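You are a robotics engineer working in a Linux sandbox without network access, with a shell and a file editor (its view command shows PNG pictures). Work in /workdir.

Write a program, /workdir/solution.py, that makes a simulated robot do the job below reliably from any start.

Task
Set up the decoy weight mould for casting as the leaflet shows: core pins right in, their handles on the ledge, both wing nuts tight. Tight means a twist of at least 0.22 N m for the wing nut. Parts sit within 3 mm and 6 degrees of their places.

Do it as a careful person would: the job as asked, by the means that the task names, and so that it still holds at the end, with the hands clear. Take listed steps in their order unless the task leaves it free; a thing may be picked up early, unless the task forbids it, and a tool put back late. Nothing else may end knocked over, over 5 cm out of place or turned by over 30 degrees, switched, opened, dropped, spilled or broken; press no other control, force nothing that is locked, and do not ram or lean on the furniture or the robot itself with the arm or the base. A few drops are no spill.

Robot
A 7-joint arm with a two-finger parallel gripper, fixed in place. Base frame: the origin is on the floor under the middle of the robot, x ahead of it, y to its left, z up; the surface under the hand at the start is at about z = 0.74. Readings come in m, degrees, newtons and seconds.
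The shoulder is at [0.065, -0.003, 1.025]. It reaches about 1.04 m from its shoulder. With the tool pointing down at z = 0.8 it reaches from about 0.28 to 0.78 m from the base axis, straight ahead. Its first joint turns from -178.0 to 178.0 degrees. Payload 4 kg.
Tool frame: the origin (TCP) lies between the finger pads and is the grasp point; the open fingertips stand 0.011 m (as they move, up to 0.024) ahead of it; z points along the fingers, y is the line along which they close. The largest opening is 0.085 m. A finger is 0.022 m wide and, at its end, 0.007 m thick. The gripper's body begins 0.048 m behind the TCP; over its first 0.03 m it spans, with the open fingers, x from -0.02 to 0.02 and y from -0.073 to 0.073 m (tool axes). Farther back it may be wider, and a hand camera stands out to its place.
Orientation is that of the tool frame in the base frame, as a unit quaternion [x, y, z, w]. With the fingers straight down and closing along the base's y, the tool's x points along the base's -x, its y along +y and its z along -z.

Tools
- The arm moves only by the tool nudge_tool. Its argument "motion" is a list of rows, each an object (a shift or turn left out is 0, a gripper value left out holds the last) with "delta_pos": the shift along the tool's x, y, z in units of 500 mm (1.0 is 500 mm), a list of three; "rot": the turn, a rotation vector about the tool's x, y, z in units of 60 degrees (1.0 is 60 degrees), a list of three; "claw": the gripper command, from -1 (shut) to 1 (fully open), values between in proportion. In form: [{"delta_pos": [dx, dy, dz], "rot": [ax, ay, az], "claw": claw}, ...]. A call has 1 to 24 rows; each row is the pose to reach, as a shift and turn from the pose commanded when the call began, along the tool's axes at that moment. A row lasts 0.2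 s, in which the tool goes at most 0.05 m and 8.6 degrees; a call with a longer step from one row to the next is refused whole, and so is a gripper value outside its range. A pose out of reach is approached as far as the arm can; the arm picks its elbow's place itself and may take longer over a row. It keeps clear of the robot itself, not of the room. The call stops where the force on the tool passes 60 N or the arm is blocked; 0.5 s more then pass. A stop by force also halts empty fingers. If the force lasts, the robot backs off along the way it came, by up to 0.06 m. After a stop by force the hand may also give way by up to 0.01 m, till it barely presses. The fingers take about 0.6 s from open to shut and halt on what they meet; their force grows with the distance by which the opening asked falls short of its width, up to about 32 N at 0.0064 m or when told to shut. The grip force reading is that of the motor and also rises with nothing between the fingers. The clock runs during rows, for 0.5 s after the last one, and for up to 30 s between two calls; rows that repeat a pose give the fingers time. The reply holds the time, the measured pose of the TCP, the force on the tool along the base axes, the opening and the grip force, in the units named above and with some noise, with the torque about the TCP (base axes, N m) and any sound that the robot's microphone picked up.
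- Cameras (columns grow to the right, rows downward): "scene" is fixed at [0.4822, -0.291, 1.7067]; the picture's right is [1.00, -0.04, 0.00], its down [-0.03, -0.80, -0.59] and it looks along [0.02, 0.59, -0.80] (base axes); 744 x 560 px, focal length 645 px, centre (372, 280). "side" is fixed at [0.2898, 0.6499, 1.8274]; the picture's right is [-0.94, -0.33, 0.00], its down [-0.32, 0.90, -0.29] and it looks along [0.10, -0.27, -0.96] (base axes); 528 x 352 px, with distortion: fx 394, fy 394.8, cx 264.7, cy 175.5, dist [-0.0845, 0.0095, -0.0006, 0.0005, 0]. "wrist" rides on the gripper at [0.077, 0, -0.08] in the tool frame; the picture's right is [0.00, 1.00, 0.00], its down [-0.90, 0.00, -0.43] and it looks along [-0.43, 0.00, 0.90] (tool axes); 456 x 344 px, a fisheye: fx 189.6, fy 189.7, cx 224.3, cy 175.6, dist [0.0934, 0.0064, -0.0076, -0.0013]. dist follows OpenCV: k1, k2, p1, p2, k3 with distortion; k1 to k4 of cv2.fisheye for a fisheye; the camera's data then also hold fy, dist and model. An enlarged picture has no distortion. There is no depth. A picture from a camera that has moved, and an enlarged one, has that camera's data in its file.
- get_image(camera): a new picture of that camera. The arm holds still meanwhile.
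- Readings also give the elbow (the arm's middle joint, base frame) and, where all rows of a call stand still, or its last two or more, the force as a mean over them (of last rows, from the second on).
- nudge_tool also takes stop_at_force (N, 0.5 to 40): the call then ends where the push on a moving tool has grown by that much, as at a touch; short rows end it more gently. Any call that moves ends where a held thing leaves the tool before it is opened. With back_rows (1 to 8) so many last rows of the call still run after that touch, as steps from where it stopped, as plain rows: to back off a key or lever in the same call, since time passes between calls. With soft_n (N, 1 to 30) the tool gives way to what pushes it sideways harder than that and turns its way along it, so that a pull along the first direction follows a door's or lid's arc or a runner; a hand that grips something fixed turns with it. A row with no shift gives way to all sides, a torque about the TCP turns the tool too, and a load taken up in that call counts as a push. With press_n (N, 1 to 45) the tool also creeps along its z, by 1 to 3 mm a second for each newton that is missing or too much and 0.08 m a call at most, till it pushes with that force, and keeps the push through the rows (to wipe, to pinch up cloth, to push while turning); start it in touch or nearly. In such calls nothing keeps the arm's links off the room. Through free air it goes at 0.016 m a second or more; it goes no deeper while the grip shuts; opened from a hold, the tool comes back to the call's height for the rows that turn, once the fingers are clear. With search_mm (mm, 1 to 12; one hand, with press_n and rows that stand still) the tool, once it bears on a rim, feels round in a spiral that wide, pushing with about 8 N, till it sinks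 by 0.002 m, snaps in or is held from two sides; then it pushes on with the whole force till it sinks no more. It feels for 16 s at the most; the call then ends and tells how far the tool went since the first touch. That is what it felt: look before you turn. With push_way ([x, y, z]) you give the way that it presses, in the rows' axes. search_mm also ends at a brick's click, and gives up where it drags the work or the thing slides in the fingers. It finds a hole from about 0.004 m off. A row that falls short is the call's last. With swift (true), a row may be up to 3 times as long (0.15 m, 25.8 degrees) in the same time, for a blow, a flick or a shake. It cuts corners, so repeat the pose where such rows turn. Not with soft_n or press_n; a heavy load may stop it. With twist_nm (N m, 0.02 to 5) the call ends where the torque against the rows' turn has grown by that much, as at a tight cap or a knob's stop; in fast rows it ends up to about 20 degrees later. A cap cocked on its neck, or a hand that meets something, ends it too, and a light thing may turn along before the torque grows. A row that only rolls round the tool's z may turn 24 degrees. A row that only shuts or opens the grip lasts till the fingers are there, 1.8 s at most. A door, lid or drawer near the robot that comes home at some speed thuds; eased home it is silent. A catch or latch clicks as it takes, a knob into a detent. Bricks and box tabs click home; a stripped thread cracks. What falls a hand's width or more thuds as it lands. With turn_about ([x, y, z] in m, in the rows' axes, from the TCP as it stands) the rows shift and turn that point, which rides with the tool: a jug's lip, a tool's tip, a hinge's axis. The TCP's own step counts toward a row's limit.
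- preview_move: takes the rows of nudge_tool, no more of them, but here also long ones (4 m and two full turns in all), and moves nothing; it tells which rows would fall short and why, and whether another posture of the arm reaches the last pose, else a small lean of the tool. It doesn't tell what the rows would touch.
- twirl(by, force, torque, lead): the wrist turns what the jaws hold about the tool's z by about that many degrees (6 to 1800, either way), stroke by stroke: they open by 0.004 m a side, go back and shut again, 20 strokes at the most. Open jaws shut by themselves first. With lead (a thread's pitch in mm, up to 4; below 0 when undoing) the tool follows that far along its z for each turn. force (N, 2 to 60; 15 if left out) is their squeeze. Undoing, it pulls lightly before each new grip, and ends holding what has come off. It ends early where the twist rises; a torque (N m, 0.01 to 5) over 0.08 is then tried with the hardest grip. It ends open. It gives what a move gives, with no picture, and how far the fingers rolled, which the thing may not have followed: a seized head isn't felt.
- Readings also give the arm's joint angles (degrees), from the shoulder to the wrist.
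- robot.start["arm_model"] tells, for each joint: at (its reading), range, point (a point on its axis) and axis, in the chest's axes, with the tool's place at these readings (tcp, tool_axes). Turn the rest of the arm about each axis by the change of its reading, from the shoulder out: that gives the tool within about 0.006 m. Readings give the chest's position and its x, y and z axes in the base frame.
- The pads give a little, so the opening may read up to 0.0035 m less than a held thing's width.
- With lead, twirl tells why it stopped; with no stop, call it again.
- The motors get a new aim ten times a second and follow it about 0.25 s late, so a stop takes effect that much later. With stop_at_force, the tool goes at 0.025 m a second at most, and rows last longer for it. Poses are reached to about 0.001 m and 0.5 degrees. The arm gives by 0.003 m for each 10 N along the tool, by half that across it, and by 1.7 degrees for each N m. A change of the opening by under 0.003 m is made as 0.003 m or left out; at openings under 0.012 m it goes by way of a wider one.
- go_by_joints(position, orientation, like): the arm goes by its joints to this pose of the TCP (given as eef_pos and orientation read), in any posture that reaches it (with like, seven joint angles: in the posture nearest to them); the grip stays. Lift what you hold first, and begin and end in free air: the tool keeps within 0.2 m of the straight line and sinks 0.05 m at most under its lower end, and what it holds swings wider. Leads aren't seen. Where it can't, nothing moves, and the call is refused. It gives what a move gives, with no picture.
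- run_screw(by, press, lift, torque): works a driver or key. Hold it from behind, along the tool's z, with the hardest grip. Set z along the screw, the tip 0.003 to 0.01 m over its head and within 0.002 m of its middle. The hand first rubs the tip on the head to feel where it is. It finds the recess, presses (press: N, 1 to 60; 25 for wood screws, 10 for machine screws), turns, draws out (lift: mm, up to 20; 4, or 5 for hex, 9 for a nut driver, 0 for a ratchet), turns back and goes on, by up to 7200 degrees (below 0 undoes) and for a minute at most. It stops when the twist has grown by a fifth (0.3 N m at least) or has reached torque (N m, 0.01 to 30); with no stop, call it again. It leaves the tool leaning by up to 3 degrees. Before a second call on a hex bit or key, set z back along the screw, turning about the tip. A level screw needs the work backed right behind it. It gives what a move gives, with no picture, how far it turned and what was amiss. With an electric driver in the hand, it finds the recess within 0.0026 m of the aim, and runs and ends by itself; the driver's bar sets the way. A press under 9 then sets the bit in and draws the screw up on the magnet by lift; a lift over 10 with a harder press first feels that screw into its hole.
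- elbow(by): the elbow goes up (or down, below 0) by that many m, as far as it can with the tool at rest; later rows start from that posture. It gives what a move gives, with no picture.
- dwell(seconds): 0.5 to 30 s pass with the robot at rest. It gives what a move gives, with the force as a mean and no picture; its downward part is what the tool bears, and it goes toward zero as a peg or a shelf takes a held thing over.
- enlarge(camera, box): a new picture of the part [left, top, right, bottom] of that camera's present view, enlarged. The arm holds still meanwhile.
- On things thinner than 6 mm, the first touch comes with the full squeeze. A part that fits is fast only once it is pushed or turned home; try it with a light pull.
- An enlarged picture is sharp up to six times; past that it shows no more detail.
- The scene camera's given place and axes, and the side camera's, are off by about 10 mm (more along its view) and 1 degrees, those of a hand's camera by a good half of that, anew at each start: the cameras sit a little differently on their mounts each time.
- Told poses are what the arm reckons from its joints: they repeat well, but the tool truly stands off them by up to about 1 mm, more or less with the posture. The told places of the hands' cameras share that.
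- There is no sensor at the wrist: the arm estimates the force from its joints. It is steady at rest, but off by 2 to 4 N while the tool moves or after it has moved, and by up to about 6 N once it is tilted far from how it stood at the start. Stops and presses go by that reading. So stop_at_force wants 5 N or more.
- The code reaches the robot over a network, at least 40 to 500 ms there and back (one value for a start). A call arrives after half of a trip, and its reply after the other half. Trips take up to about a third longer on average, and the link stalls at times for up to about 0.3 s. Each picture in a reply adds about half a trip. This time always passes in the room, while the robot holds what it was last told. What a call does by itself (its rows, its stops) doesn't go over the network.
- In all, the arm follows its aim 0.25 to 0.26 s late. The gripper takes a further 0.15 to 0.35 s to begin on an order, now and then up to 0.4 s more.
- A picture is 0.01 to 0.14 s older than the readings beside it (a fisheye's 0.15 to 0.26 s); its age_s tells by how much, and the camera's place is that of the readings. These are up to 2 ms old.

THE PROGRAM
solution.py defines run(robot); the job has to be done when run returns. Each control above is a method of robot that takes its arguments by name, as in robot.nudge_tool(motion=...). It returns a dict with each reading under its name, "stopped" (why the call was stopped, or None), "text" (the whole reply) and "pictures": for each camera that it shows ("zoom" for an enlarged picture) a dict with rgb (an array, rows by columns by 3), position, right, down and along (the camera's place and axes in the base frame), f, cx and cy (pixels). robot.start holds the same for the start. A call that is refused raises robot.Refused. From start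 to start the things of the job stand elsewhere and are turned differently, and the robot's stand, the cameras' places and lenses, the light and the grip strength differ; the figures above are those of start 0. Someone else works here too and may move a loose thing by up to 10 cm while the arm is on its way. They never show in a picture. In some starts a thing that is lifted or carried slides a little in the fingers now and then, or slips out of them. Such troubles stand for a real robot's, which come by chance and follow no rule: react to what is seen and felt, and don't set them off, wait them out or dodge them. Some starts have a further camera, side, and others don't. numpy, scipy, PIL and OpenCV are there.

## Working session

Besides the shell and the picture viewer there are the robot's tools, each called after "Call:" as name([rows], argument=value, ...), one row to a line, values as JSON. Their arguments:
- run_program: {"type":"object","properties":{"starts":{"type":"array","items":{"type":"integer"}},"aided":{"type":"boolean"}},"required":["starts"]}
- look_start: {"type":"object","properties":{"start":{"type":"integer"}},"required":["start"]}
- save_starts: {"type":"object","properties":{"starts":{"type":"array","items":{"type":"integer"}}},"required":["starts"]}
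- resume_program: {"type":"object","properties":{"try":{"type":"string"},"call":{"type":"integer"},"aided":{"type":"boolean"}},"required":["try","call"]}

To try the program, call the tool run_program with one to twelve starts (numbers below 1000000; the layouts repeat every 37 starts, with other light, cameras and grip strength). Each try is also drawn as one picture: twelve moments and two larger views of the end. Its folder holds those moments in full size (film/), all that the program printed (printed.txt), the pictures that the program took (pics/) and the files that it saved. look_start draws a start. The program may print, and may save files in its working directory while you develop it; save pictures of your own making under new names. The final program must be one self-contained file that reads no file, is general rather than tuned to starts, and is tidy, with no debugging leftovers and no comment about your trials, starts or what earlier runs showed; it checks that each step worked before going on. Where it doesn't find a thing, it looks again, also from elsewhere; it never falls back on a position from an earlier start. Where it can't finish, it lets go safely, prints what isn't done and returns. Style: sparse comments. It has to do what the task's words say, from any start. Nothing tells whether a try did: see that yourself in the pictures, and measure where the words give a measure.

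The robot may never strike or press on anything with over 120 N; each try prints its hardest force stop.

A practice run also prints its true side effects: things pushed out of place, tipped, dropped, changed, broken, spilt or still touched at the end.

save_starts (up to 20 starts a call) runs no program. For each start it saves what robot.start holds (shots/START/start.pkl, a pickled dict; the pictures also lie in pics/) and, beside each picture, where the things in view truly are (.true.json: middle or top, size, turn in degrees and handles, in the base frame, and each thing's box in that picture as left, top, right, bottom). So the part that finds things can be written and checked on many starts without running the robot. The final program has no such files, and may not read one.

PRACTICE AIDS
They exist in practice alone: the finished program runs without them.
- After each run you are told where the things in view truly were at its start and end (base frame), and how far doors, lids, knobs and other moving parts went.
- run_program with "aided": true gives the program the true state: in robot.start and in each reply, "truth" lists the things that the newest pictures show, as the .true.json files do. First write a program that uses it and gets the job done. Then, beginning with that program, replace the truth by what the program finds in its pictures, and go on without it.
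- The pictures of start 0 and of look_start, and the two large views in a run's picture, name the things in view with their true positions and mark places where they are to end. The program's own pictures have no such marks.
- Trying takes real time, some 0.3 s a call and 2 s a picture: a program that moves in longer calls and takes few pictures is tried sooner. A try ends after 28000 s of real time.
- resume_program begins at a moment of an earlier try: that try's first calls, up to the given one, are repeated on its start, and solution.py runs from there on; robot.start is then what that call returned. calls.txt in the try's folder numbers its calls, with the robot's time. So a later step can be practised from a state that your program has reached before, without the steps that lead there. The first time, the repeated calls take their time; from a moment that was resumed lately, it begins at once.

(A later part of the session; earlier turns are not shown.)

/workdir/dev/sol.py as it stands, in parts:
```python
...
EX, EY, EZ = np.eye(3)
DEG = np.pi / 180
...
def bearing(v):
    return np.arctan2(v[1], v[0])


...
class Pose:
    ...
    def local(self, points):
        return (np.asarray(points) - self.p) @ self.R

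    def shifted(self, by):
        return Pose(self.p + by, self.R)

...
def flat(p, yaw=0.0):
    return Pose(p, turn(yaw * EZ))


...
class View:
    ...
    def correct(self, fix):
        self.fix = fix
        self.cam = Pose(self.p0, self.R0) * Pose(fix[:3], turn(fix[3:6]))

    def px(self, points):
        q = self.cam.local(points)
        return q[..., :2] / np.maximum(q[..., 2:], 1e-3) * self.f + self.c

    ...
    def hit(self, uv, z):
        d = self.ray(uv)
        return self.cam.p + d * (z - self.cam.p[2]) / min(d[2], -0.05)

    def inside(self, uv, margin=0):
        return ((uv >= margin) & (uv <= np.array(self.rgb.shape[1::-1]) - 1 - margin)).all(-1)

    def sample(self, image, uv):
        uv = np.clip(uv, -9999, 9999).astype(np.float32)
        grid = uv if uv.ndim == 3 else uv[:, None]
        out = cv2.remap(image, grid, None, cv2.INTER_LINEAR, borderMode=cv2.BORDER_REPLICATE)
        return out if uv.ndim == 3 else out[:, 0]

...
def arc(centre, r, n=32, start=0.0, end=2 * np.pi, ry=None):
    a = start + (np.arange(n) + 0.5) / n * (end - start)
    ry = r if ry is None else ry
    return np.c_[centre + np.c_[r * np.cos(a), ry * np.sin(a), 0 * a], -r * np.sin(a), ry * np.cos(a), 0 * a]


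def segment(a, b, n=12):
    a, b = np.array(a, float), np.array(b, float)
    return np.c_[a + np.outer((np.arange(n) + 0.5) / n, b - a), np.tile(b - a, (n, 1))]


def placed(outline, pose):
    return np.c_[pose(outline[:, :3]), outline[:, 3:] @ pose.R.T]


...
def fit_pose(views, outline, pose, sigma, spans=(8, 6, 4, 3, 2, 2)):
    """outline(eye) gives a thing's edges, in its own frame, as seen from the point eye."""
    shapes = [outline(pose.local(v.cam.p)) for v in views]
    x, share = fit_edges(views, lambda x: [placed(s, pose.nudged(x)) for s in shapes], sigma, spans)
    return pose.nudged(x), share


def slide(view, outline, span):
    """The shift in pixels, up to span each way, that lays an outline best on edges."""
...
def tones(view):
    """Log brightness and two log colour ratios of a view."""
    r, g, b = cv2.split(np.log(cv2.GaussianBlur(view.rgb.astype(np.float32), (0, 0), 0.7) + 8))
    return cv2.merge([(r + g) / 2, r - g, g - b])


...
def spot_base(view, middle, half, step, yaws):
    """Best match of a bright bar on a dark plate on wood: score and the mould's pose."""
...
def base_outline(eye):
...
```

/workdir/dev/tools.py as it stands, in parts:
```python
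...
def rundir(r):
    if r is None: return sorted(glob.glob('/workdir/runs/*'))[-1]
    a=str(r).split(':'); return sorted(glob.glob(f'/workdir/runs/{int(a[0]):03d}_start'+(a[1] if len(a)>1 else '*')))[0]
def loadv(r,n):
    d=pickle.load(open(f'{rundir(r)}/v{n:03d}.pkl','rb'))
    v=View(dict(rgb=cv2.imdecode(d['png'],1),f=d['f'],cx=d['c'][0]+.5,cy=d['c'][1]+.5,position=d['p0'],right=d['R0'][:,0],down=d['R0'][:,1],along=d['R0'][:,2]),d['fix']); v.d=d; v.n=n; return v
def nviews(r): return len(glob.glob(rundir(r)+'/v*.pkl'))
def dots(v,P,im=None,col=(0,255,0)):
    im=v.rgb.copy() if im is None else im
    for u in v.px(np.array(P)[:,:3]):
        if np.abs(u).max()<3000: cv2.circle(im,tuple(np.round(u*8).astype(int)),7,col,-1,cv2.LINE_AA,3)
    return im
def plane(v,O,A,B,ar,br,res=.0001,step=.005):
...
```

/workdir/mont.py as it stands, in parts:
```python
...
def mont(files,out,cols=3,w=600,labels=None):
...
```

Call:
run_program(starts=[1,2,5,13], aided=true)

```text
start 1: the program ran to its end; ended at 86 s after 57 calls; force stops 0; side effects: none; picture: runs/007_start1/film.png
truly, at the start (base frame, m): guide pin middle [0.396, 0.608, 0.756], turned 163.0 degrees; guide pin middle [0.533, 0.509, 0.756], turned 131.0 degrees; core pin middle [0.177, 0.576, 0.748], turned 118.0 degrees; pouring cup middle [0.28, 0.388, 0.755], turned 141.0 degrees; core pin middle [0.217, 0.433, 0.748], turned -25.0 degrees; pouring cup middle [0.63, 0.389, 0.755], turned 67.0 degrees; core pin middle [0.327, 0.427, 0.748], turned 39.0 degrees; pouring cup middle [0.349, 0.752, 0.755], turned 15.0 degrees; core pin middle [0.39, 0.265, 0.748], turned 64.0 degrees; pouring cup middle [0.511, 0.187, 0.755], turned 74.0 degrees; mould top middle [0.816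, 0.112, 0.751], turned 121.0 degrees; brass collar middle [0.8, 0.328, 0.744], turned 65.0 degrees; brass collar middle [0.614, 0.141, 0.744], turned 52.0 degrees; wing nut middle [0.62, 0.073, 0.75], turned -134.0 degrees; wing nut middle [0.575, 0.102, 0.75], turned -75.0 degrees; pin block middle [0.389, 0.53, 0.746], turned -45.0 degrees
truly, at the end (base frame, m): guide pin middle [0.396, 0.608, 0.756], turned 163.0 degrees; guide pin middle [0.533, 0.509, 0.756], turned 131.0 degrees; core pin middle [0.177, 0.576, 0.748], turned 118.0 degrees; pouring cup middle [0.28, 0.388, 0.755], turned 141.0 degrees; core pin middle [0.217, 0.433, 0.748], turned -25.0 degrees; pouring cup middle [0.63, 0.389, 0.755], turned 67.0 degrees; core pin middle [0.327, 0.427, 0.748], turned 39.0 degrees; pouring cup middle [0.349, 0.752, 0.755], turned 15.0 degrees; core pin middle [0.39, 0.265, 0.748], turned 64.0 degrees; pouring cup middle [0.511, 0.187, 0.755], turned 74.0 degrees; mould top middle [0.816, 0.112, 0.751], turned 121.0 degrees; brass collar middle [0.8, 0.328, 0.744], turned 65.0 degrees; brass collar middle [0.614, 0.141, 0.744], turned 52.0 degrees; wing nut middle [0.62, 0.073, 0.75], turned -134.0 degrees; wing nut middle [0.575, 0.102, 0.75], turned -75.0 degrees

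start 2: the program ran to its end; ended at 94 s after 60 calls; force stops 0; side effects: none; picture: runs/007_start2/film.png
truly, at the start (base frame, m): guide pin middle [0.475, 0.245, 0.756], turned -67.0 degrees; guide pin middle [0.54, 0.076, 0.76], turned -96.0 degrees; core pin middle [0.372, 0.314, 0.748], turned 134.0 degrees; pouring cup middle [0.508, 0.286, 0.755], turned -131.0 degrees; core pin middle [0.399, 0.212, 0.748], turned -147.0 degrees; pouring cup middle [0.604, -0.087, 0.755], turned 57.0 degrees; core pin middle [0.372, 0.12, 0.748], turned 59.0 degrees; pouring cup middle [0.342, -0.049, 0.755], turned -126.0 degrees; core pin middle [0.401, 0.022, 0.748], turned 56.0 degrees; pouring cup middle [0.526, -0.307, 0.755], turned 39.0 degrees; mould top middle [0.655, -0.473, 0.751], turned 8.0 degrees; brass collar middle [0.655, -0.036, 0.744], turned 8.0 degrees; brass collar middle [0.41, -0.484, 0.744], turned 93.0 degrees; wing nut middle [0.396, -0.339, 0.75], turned 119.0 degrees; wing nut middle [0.464, -0.525, 0.75], turned -53.0 degrees; pin block middle [0.567, 0.123, 0.746], turned -96.0 degrees
truly, at the end (base frame, m): guide pin middle [0.475, 0.245, 0.756], turned -67.0 degrees; guide pin middle [0.54, 0.076, 0.76], turned -96.0 degrees; core pin middle [0.372, 0.314, 0.748], turned 134.0 degrees; pouring cup middle [0.508, 0.286, 0.755], turned -131.0 degrees; core pin middle [0.399, 0.212, 0.748], turned -147.0 degrees; pouring cup middle [0.604, -0.087, 0.755], turned 57.0 degrees; core pin middle [0.372, 0.12, 0.748], turned 59.0 degrees; pouring cup middle [0.342, -0.049, 0.755], turned -126.0 degrees; core pin middle [0.401, 0.022, 0.748], turned 56.0 degrees; pouring cup middle [0.526, -0.307, 0.755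], turned 39.0 degrees; mould top middle [0.655, -0.473, 0.751], turned 8.0 degrees; brass collar middle [0.655, -0.036, 0.744], turned 8.0 degrees; brass collar middle [0.41, -0.484, 0.744], turned 93.0 degrees; wing nut middle [0.396, -0.339, 0.75], turned 119.0 degrees; wing nut middle [0.464, -0.525, 0.75], turned -53.0 degrees

start 5: the program ran to its end; ended at 86 s after 57 calls; force stops 0; side effects: none; picture: runs/007_start5/film.png
truly, at the start (base frame, m): guide pin middle [0.315, 0.512, 0.76], turned -45.0 degrees; guide pin middle [0.373, 0.381, 0.756], turned -4.0 degrees; core pin middle [0.18, 0.447, 0.748], turned 144.0 degrees; pouring cup middle [0.138, 0.538, 0.755], turned -96.0 degrees; core pin middle [0.177, 0.377, 0.748], turned -44.0 degrees; pouring cup middle [0.616, 0.351, 0.755], turned -166.0 degrees; core pin middle [0.253, 0.328, 0.748], turned -42.0 degrees; pouring cup middle [0.33, 0.653, 0.755], turned 22.0 degrees; core pin middle [0.36, 0.167, 0.748], turned -126.0 degrees; pouring cup middle [0.316, 0.433, 0.755], turned -72.0 degrees; mould top middle [0.723, 0.036, 0.751], turned 152.0 degrees; brass collar middle [0.557, 0.088, 0.744], turned 22.0 degrees; brass collar middle [0.513, 0.143, 0.744], turned 16.0 degrees; wing nut middle [0.477, 0.025, 0.75], turned -122.0 degrees; wing nut middle [0.686, -0.085, 0.75], turned 174.0 degrees; pin block middle [0.366, 0.492, 0.746], turned -45.0 degrees
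truly, at the end (base frame, m): guide pin middle [0.315, 0.512, 0.76], turned -45.0 degrees; guide pin middle [0.373, 0.381, 0.756], turned -4.0 degrees; core pin middle [0.18, 0.447, 0.748], turned 144.0 degrees; pouring cup middle [0.138, 0.538, 0.755], turned -96.0 degrees; core pin middle [0.177, 0.377, 0.748], turned -44.0 degrees; pouring cup middle [0.616, 0.351, 0.755], turned -166.0 degrees; core pin middle [0.253, 0.328, 0.748], turned -42.0 degrees; pouring cup middle [0.33, 0.653, 0.755], turned 22.0 degrees; core pin middle [0.36, 0.167, 0.748], turned -126.0 degrees; pouring cup middle [0.316, 0.433, 0.755], turned -72.0 degrees; mould top middle [0.723, 0.036, 0.751], turned 152.0 degrees; brass collar middle [0.557, 0.088, 0.744], turned 22.0 degrees; brass collar middle [0.513, 0.143, 0.744], turned 16.0 degrees; wing nut middle [0.477, 0.025, 0.75], turned -122.0 degrees; wing nut middle [0.686, -0.085, 0.75], turned 174.0 degrees; decoy weight mould leaflet middle [0.679, 0.483, 0.873], turned -44.0 degrees

start 13: the program ran to its end; ended at 100 s after 55 calls; force stops 0; side effects: none; picture: runs/007_start13/film.png
truly, at the start (base frame, m): guide pin middle [0.38, 0.537, 0.76], turned -34.0 degrees; guide pin middle [0.463, 0.481, 0.76], turned -34.0 degrees; core pin middle [0.276, 0.511, 0.748], turned 63.0 degrees; pouring cup middle [0.576, 0.464, 0.755], turned 18.0 degrees; core pin middle [0.3, 0.406, 0.748], turned -20.0 degrees; pouring cup middle [0.535, 0.576, 0.755], turned 179.0 degrees; core pin middle [0.364, 0.383, 0.748], turned -38.0 degrees; pouring cup middle [0.526, 0.231, 0.755], turned -47.0 degrees; core pin middle [0.421, 0.264, 0.748], turned -13.0 degrees; pouring cup middle [0.489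, 0.301, 0.755], turned -42.0 degrees; mould top middle [0.954, 0.085, 0.751], turned -56.0 degrees; brass collar middle [0.74, 0.164, 0.744], turned 66.0 degrees; brass collar middle [0.628, 0.159, 0.744], turned 174.0 degrees; wing nut middle [0.587, 0.129, 0.75], turned 156.0 degrees; wing nut middle [0.727, 0.054, 0.75], turned -89.0 degrees
truly, at the end (base frame, m): guide pin middle [0.38, 0.537, 0.76], turned -34.0 degrees; guide pin middle [0.463, 0.481, 0.76], turned -34.0 degrees; core pin middle [0.276, 0.511, 0.748], turned 63.0 degrees; pouring cup middle [0.576, 0.464, 0.755], turned 18.0 degrees; core pin middle [0.3, 0.406, 0.748], turned -20.0 degrees; pouring cup middle [0.535, 0.576, 0.755], turned 179.0 degrees; core pin middle [0.364, 0.383, 0.748], turned -38.0 degrees; pouring cup middle [0.526, 0.231, 0.755], turned -47.0 degrees; core pin middle [0.421, 0.264, 0.748], turned -13.0 degrees; pouring cup middle [0.489, 0.301, 0.755], turned -42.0 degrees; mould top middle [0.954, 0.085, 0.751], turned -56.0 degrees; brass collar middle [0.74, 0.164, 0.744], turned 66.0 degrees; brass collar middle [0.628, 0.159, 0.744], turned 174.0 degrees; wing nut middle [0.587, 0.129, 0.75], turned 156.0 degrees; wing nut middle [0.727, 0.054, 0.75], turned -89.0 degrees; decoy weight mould leaflet middle [0.834, 0.481, 0.873], turned -26.0 degrees
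```

```bash
cd /workdir; for s in 1 2 5 13; do grep -E "base view|fix" runs/007_start$s/say.txt | cut -c1-200; tail -1 runs/007_start$s/say.txt | cut -c1-20; done; cat > dev/m6.py <<'E'
from tools import *
ims=[];lab=[]
for s in (1,2,5,13):
    r=f'7:{s}'; n=nviews(r)
    for i in range(n-9,n+1):
        ims.append(loadv(r,i).rgb); lab.append(f'{s}/{i}')
mont.mont(ims,'/workdir/m1.png',10,200,labels=lab)
E
cd dev; python3 m6.py
```

```text
[c4 t11 r8] base view 0.562 [0.87, 0.12, 0.89, 0.87] [0.5681,0.3196,0.7656]
[c6 t15 r10] base view 0.6017 [0.36, 0.89, 0.36, 0.35] [0.5743,0.3209,0.7652]
[c8 t20 r13] base view 0.6225 [0.91, 0.92, 0.91, 0.92] [0.5719,0.3182,0.7658]
[c10 t24 r15] base view 0.5944 [0.89, 0.91, 0.88, 0.88] [0.5717,0.3181,0.7658]
[c10 t24 r15] first fix [3.9699,1.263,-0.9581,13.7368,-3.5138,-6.2468,-42.9536,6.9392,-0.1919,-0.0543,-0.1184,2.7434]
[c13 t27 r16] fix 0.9545 [4.191,1.4116,-0.8855,14.5626,-3.6788,-9.3806,-42.9464,6.9187,-0.226,0.1577,0.08,5.3506]
[c56 t86 r52] rows 2
[c4 t12 r9] base view 0.598 [0.91, 0.19, 0.88, 0.92] [0.53,-0.1219,0.7675]
[c6 t15 r11] base view 0.5805 [0.31, 0.32, 0.37, 0.3] [0.5357,-0.1407,0.766]
[c8 t21 r14] base view 0.5998 [0.88, 0.12, 0.89, 0.89] [0.524,-0.1263,0.7664]
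[c10 t24 r16] base view 0.5686 [0.23, 0.86, 0.27, 0.24] [0.5304,-0.1291,0.7662]
[c10 t24 r16] first fix [5.247,-0.3865,1.0992,5.554,8.4212,-12.9618,-13.1246,-16.0462,0.1923,-0.3464,-0.0173,4.6699]
[c13 t27 r18] fix 0.9432 [5.2476,-0.4077,1.7718,6.7595,9.2504,-16.0724,-13.1388,-16.0709,-0.4606,-0.076,-0.1052,7.8529]
[c59 t94 r57] rows 1
[c4 t11 r9] base view 0.6602 [0.9, 0.26, 0.9, 0.9] [0.5395,0.2825,0.7676]
[c6 t15 r11] base view 0.6131 [0.29, 0.84, 0.29, 0.3] [0.5365,0.282,0.7662]
[c8 t20 r14] base view 0.6076 [0.88, 0.91, 0.89, 0.88] [0.5379,0.2824,0.7661]
[c10 t24 r16] base view 0.5865 [0.9, 0.9, 0.88, 0.89] [0.5374,0.2826,0.766]
[c10 t24 r16] first fix [-1.49220e+00,-1.36040e+00,1.01680e+00,-1.03652e+01,1.80260e+00,-1.22840e+00,-2.22052e+01,1.68851e+01,3.98500e-01,-5.42000e-02,-3.13800e-01,-8.91534e+01]
[c13 t27 r18] fix 0.9318 [-1.2401,-1.135,1.5615,-8.2104,2.2193,-7.4936,-22.2252,16.8664,-0.1603,0.2295,-0.1913,-83.4483]
[c56 t86 r53] rows 2
[c4 t13 r9] base view 0.6512 [0.78, 0.12, 0.79, 0.77] [0.6389,0.3194,0.7709]
[c6 t17 r11] base view 0.6193 [0.27, 0.8, 0.29, 0.3] [0.6431,0.3241,0.7664]
[c8 t23 r15] base view 0.6264 [0.77, 0.79, 0.8, 0.79] [0.6438,0.3193,0.7664]
[c10 t27 r17] base view 0.5797 [0.78, 0.83, 0.8, 0.79] [0.6438,0.3195,0.7663]
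[c10 t27 r17] first fix [2.3201,-5.3977,1.5232,2.7573,0.3505,-6.4242,-20.0919,-1.2715,0.5898,-0.0336,0.2531,7.9943]
[c13 t31 r19] fix 0.8977 [2.4073,-5.0202,2.5538,6.5073,0.2388,-7.2605,-20.1255,-1.2914,-0.3788,-0.0308,-0.0869,8.598]
[c54 t99 r59] rows 2
```

View /workdir/m1.png

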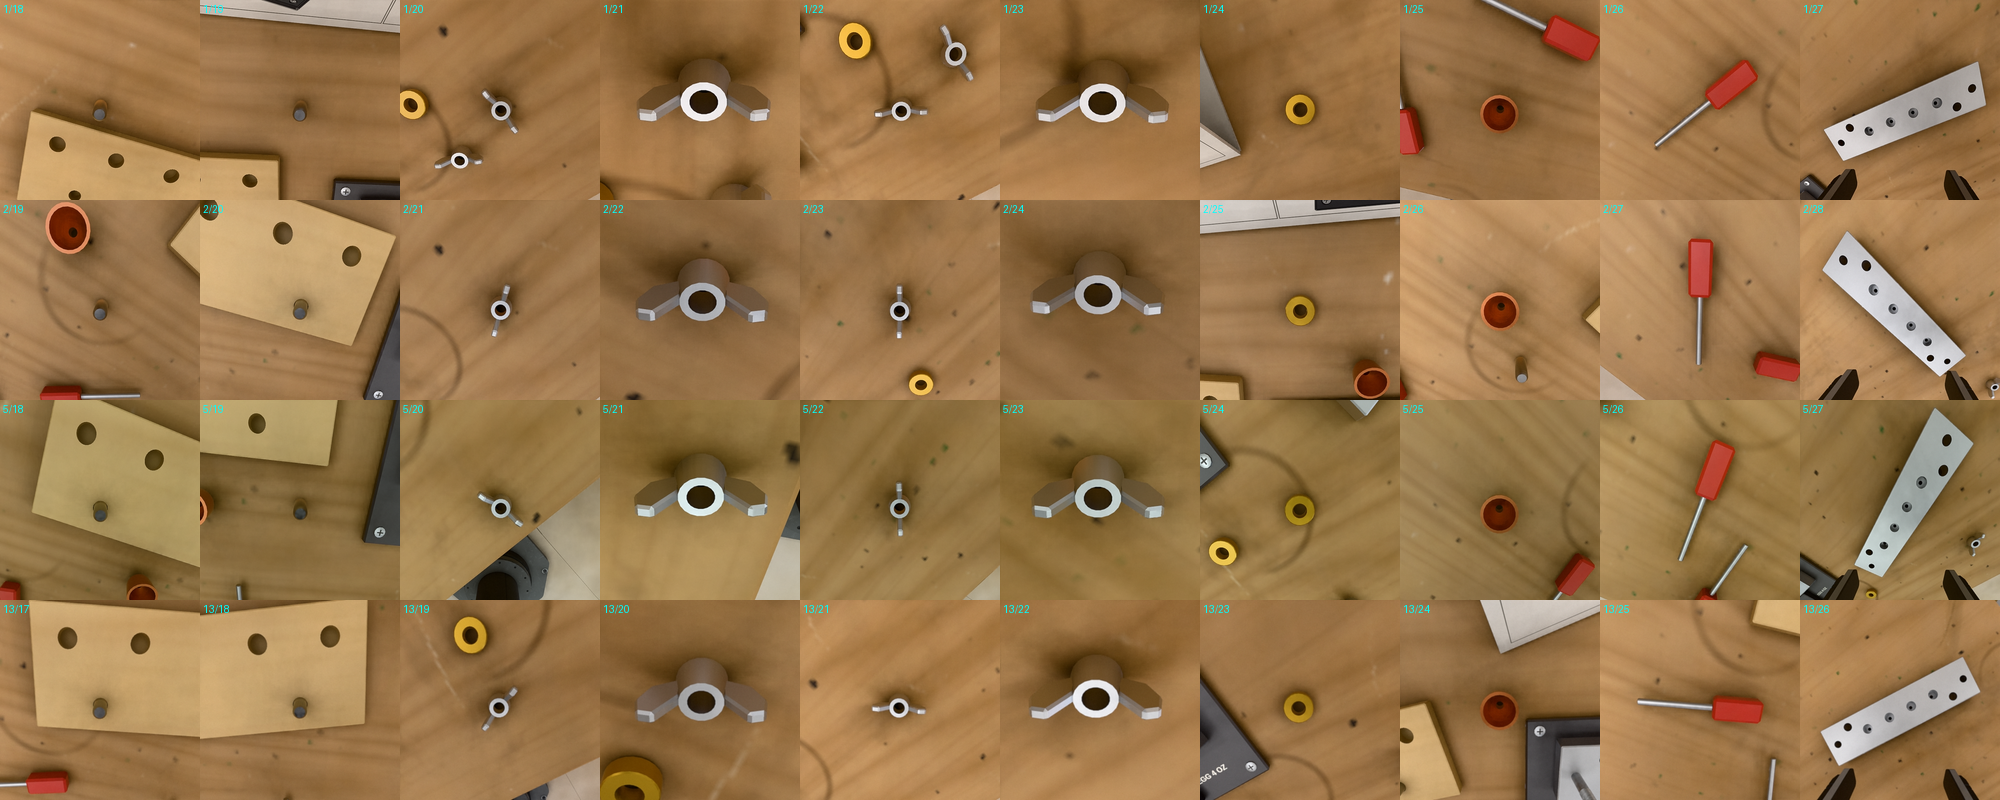

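```bash
cd /workdir; cat > dev/m7.py <<'E'
from tools import *
ims=[]
for r,i in (('7:2',2),('7:2',4),('7:5',2)):
    v=loadv(r,i); d=pickle.load(open(rundir(r)+'/info.pkl','rb')); M=Pose(*d['mould'])
    yaws = bearing(M.R[:, 0]) + np.arange(-9, 10, 1.5) * DEG
    score,pose=spot_base(v,M.p,.22,.002,yaws)
    print(M.local(pose.p)*1e3, (bearing(pose.R[:,0])-bearing(M.R[:,0]))/DEG)
    o=placed(base_outline(pose.local(v.cam.p)),pose)
    im=dots(v,o); s=slide(v,o,25); print(s)
    p2=pose.shifted(v.hit(v.px(pose.p)+s,pose.p[2])-pose.p)
    p3,share=fit_pose([v],base_outline,p2,[0.004, 0.004, 0.006, 0.01, 0.01, 0.02], (8, 6, 4, 3, 2)); print(share)
    ims.append(dots(v,placed(base_outline(pose.local(v.cam.p)),p3),im,(255,0,0)))
v=loadv('7:2',22); d=pickle.load(open(rundir('7:2')+'/info.pkl','rb')); t=[t for t in d['truth'] if t['name']=='wing nut'][0]
c=np.array(t['centre'])-.01*EZ
ring=lambda eye: np.vstack([arc(.012*EZ,.007),arc(.012*EZ,.00425)])
P=flat(c,t['yaw']*DEG); s=slide(v,placed(ring(0),P),30); P=P.shifted(v.hit(v.px(P.p+.012*EZ)+s,.752)-P.p-.012*EZ)
P,sh=fit_pose([v],ring,P,[.002,.002,0,0,0,0]); print(sh,P.p)
sg=np.sign(P.local(v.cam.p)[1])
im=plane(v,P([0,sg*.002,0]),P.R[:,0],EZ,(-.024,.024),(-.004,.03),.00005,.002)
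mont.mont(ims,'/workdir/m2.png',3,456)
a=cv2.imread('/workdir/m2.png'); M=np.zeros((456+im.shape[0],1368,3),np.uint8); M[:456]=a; M[456:,:im.shape[1]]=im[...,::-1]; cv2.imwrite('/workdir/m1.png',M)
E
cd dev; python3 m7.py
```

```text
[ 1.60000281e+01  5.99992469e+00 -1.84230116e-03] -1.4999999999999958
[ 3 22]
0.8751619192270133
[-3.99999059e+00  2.00001881e+00  9.12844990e-05] -1.4999999999999958
[7 1]
0.8646164522826216
[ 9.89035952e+00 -1.47674925e+00  5.66011322e-04] -1.500000000000002
[ 2 13]
0.8628158844765343
0.90625 [ 0.39645504 -0.33806119  0.74      ]
```

View /workdir/m1.png

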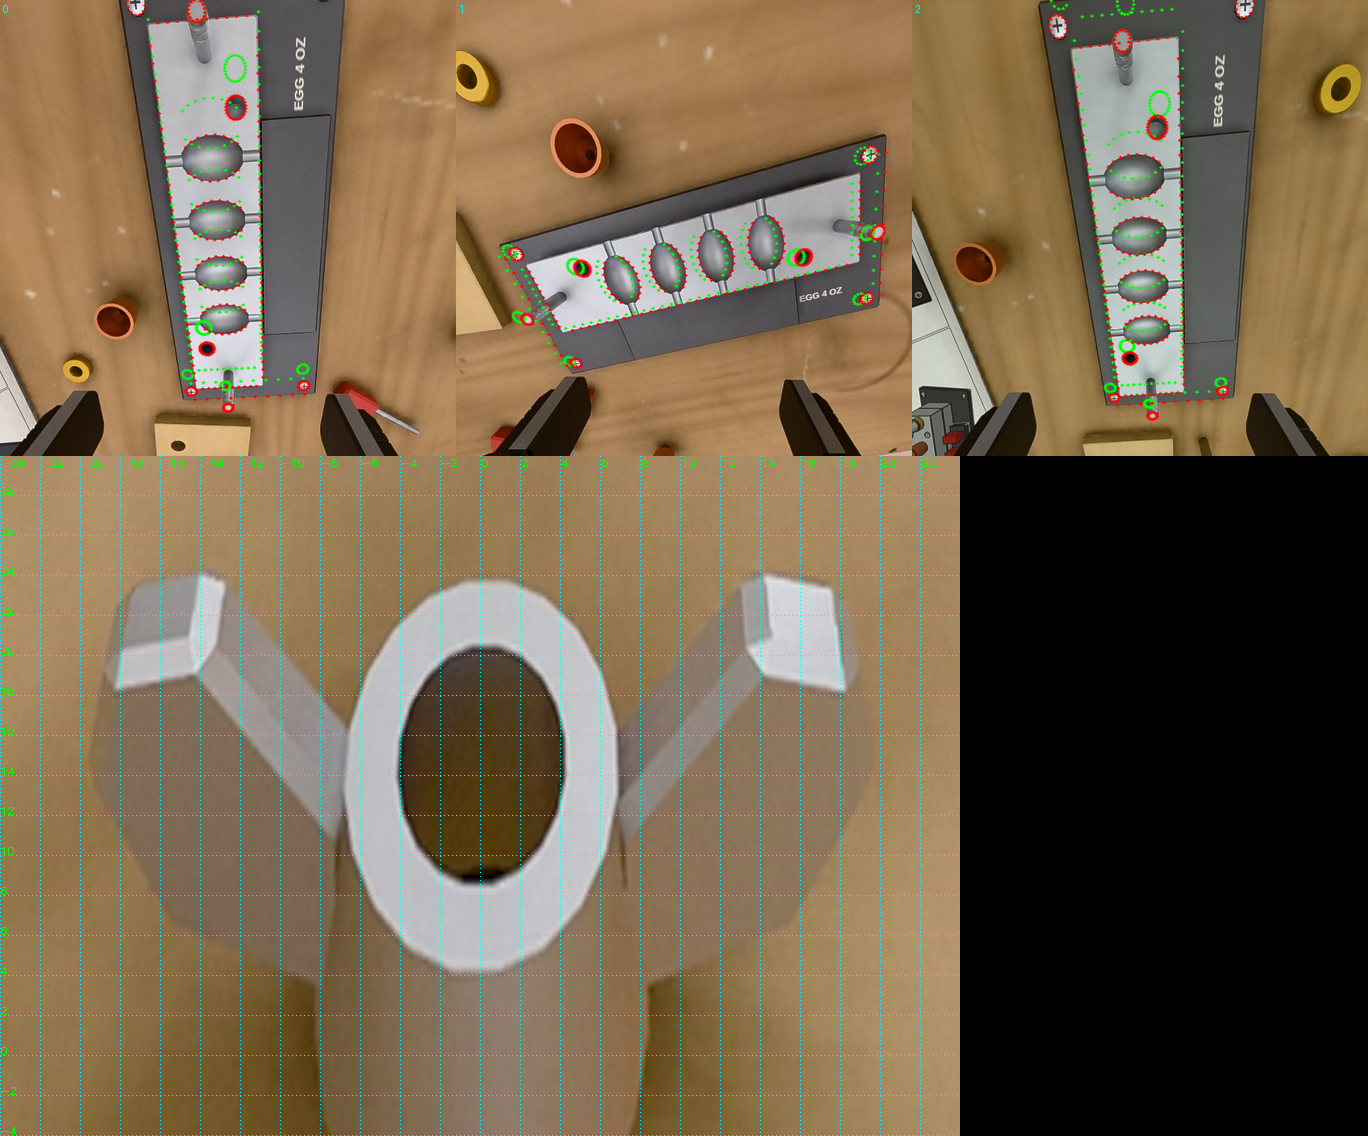

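```bash
cd /workdir
cat > dev/m8.py <<'E'
from tools import *
import collections
for r in ('6:8','6:9','7:1','7:2','7:5','7:13'):
    d=pickle.load(open(rundir(r)+'/info.pkl','rb')); M=Pose(*d['mould']); S=collections.defaultdict(list)
    v=loadv(r,3); v.correct(d['fix']); T=tones(v)
    g=np.median(v.sample(T,v.px(M(np.vstack([segment([-.1,y,0],[.1,y,0],20)[:,:3] for y in (-.021,.021)])))),0)
    w=np.median(v.sample(T,v.px(M(np.vstack([segment([-.1,y,-.026],[.1,y,-.026],20)[:,:3] for y in (-.09,.06)])))),0)
    print(r,'grey',g.round(2),'wood-grey',(w-g).round(2))
    for i in range(6,nviews(r)+1):
        v=loadv(r,i); T=tones(v); S['median'].append(np.median(T.reshape(-1,3),0)-g)
        for t in d['truth']:
            if t['tilt']: continue
            c=np.array([*t['centre'][:2],t['foot_top_z'][1]]); P=flat(c,t['yaw']*DEG)
            pts={'guide pin':arc(0*EZ,.001,6),'pouring cup':arc(0*EZ,.009,16),'brass collar':arc(0*EZ,.008,16),'wing nut':arc(0*EZ,.0056,16),'core pin':segment([0,-.04,0],[0,.04,0],20),'mould top':segment([-.06,.015,0],[.06,.015,0]),'pin block':segment([-.09,.0,0],[.09,.0,0])}.get(t['name'])
            if pts is None: continue
            uv=v.px(P(pts[:,:3]))
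            if not v.inside(uv,5).all(): continue
            s=v.sample(T,uv)-g
            if t['name']=='core pin': s=s[np.argsort(-s[:,1])[:5]]
            if t['name']=='wing nut': s=s[np.argsort(s[:,2])[:6]]
            S[t['name']].append(np.median(s,0))
    for k,a in S.items(): a=np.array(a); print('   %-13s'%k,len(a),' '.join('%5.2f..%5.2f |'%(np.percentile(a[:,j],3),np.percentile(a[:,j],97)) for j in range(3)))
E
cd dev; python3 m8.py
```

```text
6:8 grey [5.16 0.03 0.03] wood-grey [-0.28  0.28  0.48]
   median        21 -0.30..-0.11 |  0.25.. 0.28 |  0.42.. 0.50 |
   pouring cup   5 -1.27..-1.12 |  1.06.. 1.13 |  1.07.. 1.26 |
   core pin      6 -0.53..-0.29 |  0.92.. 1.13 |  0.13.. 0.28 |
   guide pin     4 -0.82.. 0.13 | -0.00.. 0.02 | -0.02.. 0.02 |
   brass collar  5 -0.19.. 0.19 |  0.23.. 0.25 |  1.02.. 1.58 |
   wing nut      7 -0.01.. 0.15 | -0.01.. 0.02 | -0.01.. 0.02 |
   mould top     2 -0.03..-0.01 |  0.01.. 0.01 |  0.01.. 0.02 |
6:9 grey [5.36 0.07 0.07] wood-grey [-0.23  0.26  0.42]
   median        20 -0.27..-0.10 |  0.22.. 0.27 |  0.39.. 0.44 |
   pouring cup   8 -1.29..-1.06 |  1.00.. 1.10 |  1.13.. 1.56 |
   brass collar  4 -0.21.. 0.08 |  0.18.. 0.25 |  0.61.. 1.34 |
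   core pin      6 -0.44..-0.27 |  0.83.. 1.00 |  0.12.. 0.19 |
   guide pin     5 -0.77.. 0.18 | -0.03.. 0.02 | -0.01.. 0.01 |
   wing nut      6 -0.10.. 0.17 | -0.04.. 0.08 | -0.02.. 0.13 |
   mould top     2 -0.06..-0.03 |  0.01.. 0.01 |  0.01.. 0.01 |
7:1 grey [5.25 0.03 0.01] wood-grey [-0.27  0.27  0.44]
   median        22 -0.36..-0.18 |  0.25.. 0.29 |  0.39.. 0.49 |
   core pin      7 -0.54..-0.37 |  0.86.. 1.09 |  0.09.. 0.21 |
   pouring cup   8 -1.41..-1.15 |  1.03.. 1.11 |  1.05.. 1.40 |
   guide pin     5 -0.62.. 0.16 | -0.00.. 0.02 | -0.02.. 0.01 |
   pin block     1  0.05.. 0.05 |  0.18.. 0.18 |  0.35.. 0.35 |
   brass collar  5 -0.05.. 0.18 |  0.20.. 0.25 |  0.62.. 1.23 |
   wing nut      8 -0.04.. 0.23 | -0.01.. 0.09 | -0.01.. 0.11 |
   mould top     1 -0.07..-0.07 |  0.00.. 0.00 |  0.00.. 0.00 |
7:2 grey [ 5.31 -0.   -0.02] wood-grey [-0.27  0.27  0.41]
   median        23 -0.46..-0.15 |  0.23.. 0.28 |  0.37.. 0.46 |
   pouring cup   8 -1.43..-1.19 |  1.00.. 1.12 |  1.12.. 1.42 |
   core pin      7 -0.55..-0.35 |  0.86.. 1.13 |  0.09.. 0.22 |
   guide pin     6 -0.81.. 0.04 | -0.00.. 0.02 | -0.02.. 0.03 |
   pin block     1  0.08.. 0.08 |  0.18.. 0.18 |  0.34.. 0.34 |
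   brass collar  5 -0.19.. 0.11 |  0.19.. 0.26 |  0.58.. 1.32 |
   wing nut      7 -0.45.. 0.15 | -0.01.. 0.18 | -0.01.. 0.29 |
   mould top     1  0.07.. 0.07 |  0.00.. 0.00 |  0.00.. 0.00 |
7:5 grey [ 5.15 -0.05  0.01] wood-grey [-0.22  0.27  0.45]
   median        22 -0.27..-0.06 |  0.25.. 0.28 |  0.41.. 0.52 |
   core pin      6 -0.44..-0.28 |  0.92.. 1.08 |  0.14.. 0.30 |
   brass collar  6 -0.14.. 0.27 |  0.22.. 0.25 |  0.74.. 1.56 |
   guide pin     7 -0.90.. 0.22 | -0.00.. 0.02 | -0.01.. 0.02 |
   pouring cup   7 -1.26..-1.09 |  1.03.. 1.10 |  1.11.. 1.41 |
   pin block     1  0.10.. 0.10 |  0.18.. 0.18 |  0.37.. 0.37 |
   wing nut      8 -0.26.. 0.12 | -0.01.. 0.15 | -0.00.. 0.28 |
   mould top     2  0.02.. 0.17 | -0.00..-0.00 | -0.00.. 0.00 |
7:13 grey [ 5.33  0.01 -0.01] wood-grey [-0.25  0.27  0.44]
   median        21 -0.45..-0.22 |  0.22.. 0.28 |  0.40.. 0.50 |
   pouring cup   6 -1.36..-1.17 |  1.00.. 1.11 |  1.14.. 1.30 |
   core pin      7 -0.65..-0.45 |  0.96.. 1.17 |  0.12.. 0.26 |
   brass collar  6 -0.27.. 0.16 |  0.17.. 0.25 |  0.83.. 1.43 |
   wing nut      8 -0.32.. 0.09 | -0.01.. 0.16 | -0.01.. 0.24 |
   guide pin     6 -1.00.. 0.09 | -0.00.. 0.02 | -0.03.. 0.04 |
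   mould top     2 -0.09..-0.07 |  0.01.. 0.01 |  0.01.. 0.02 |
```

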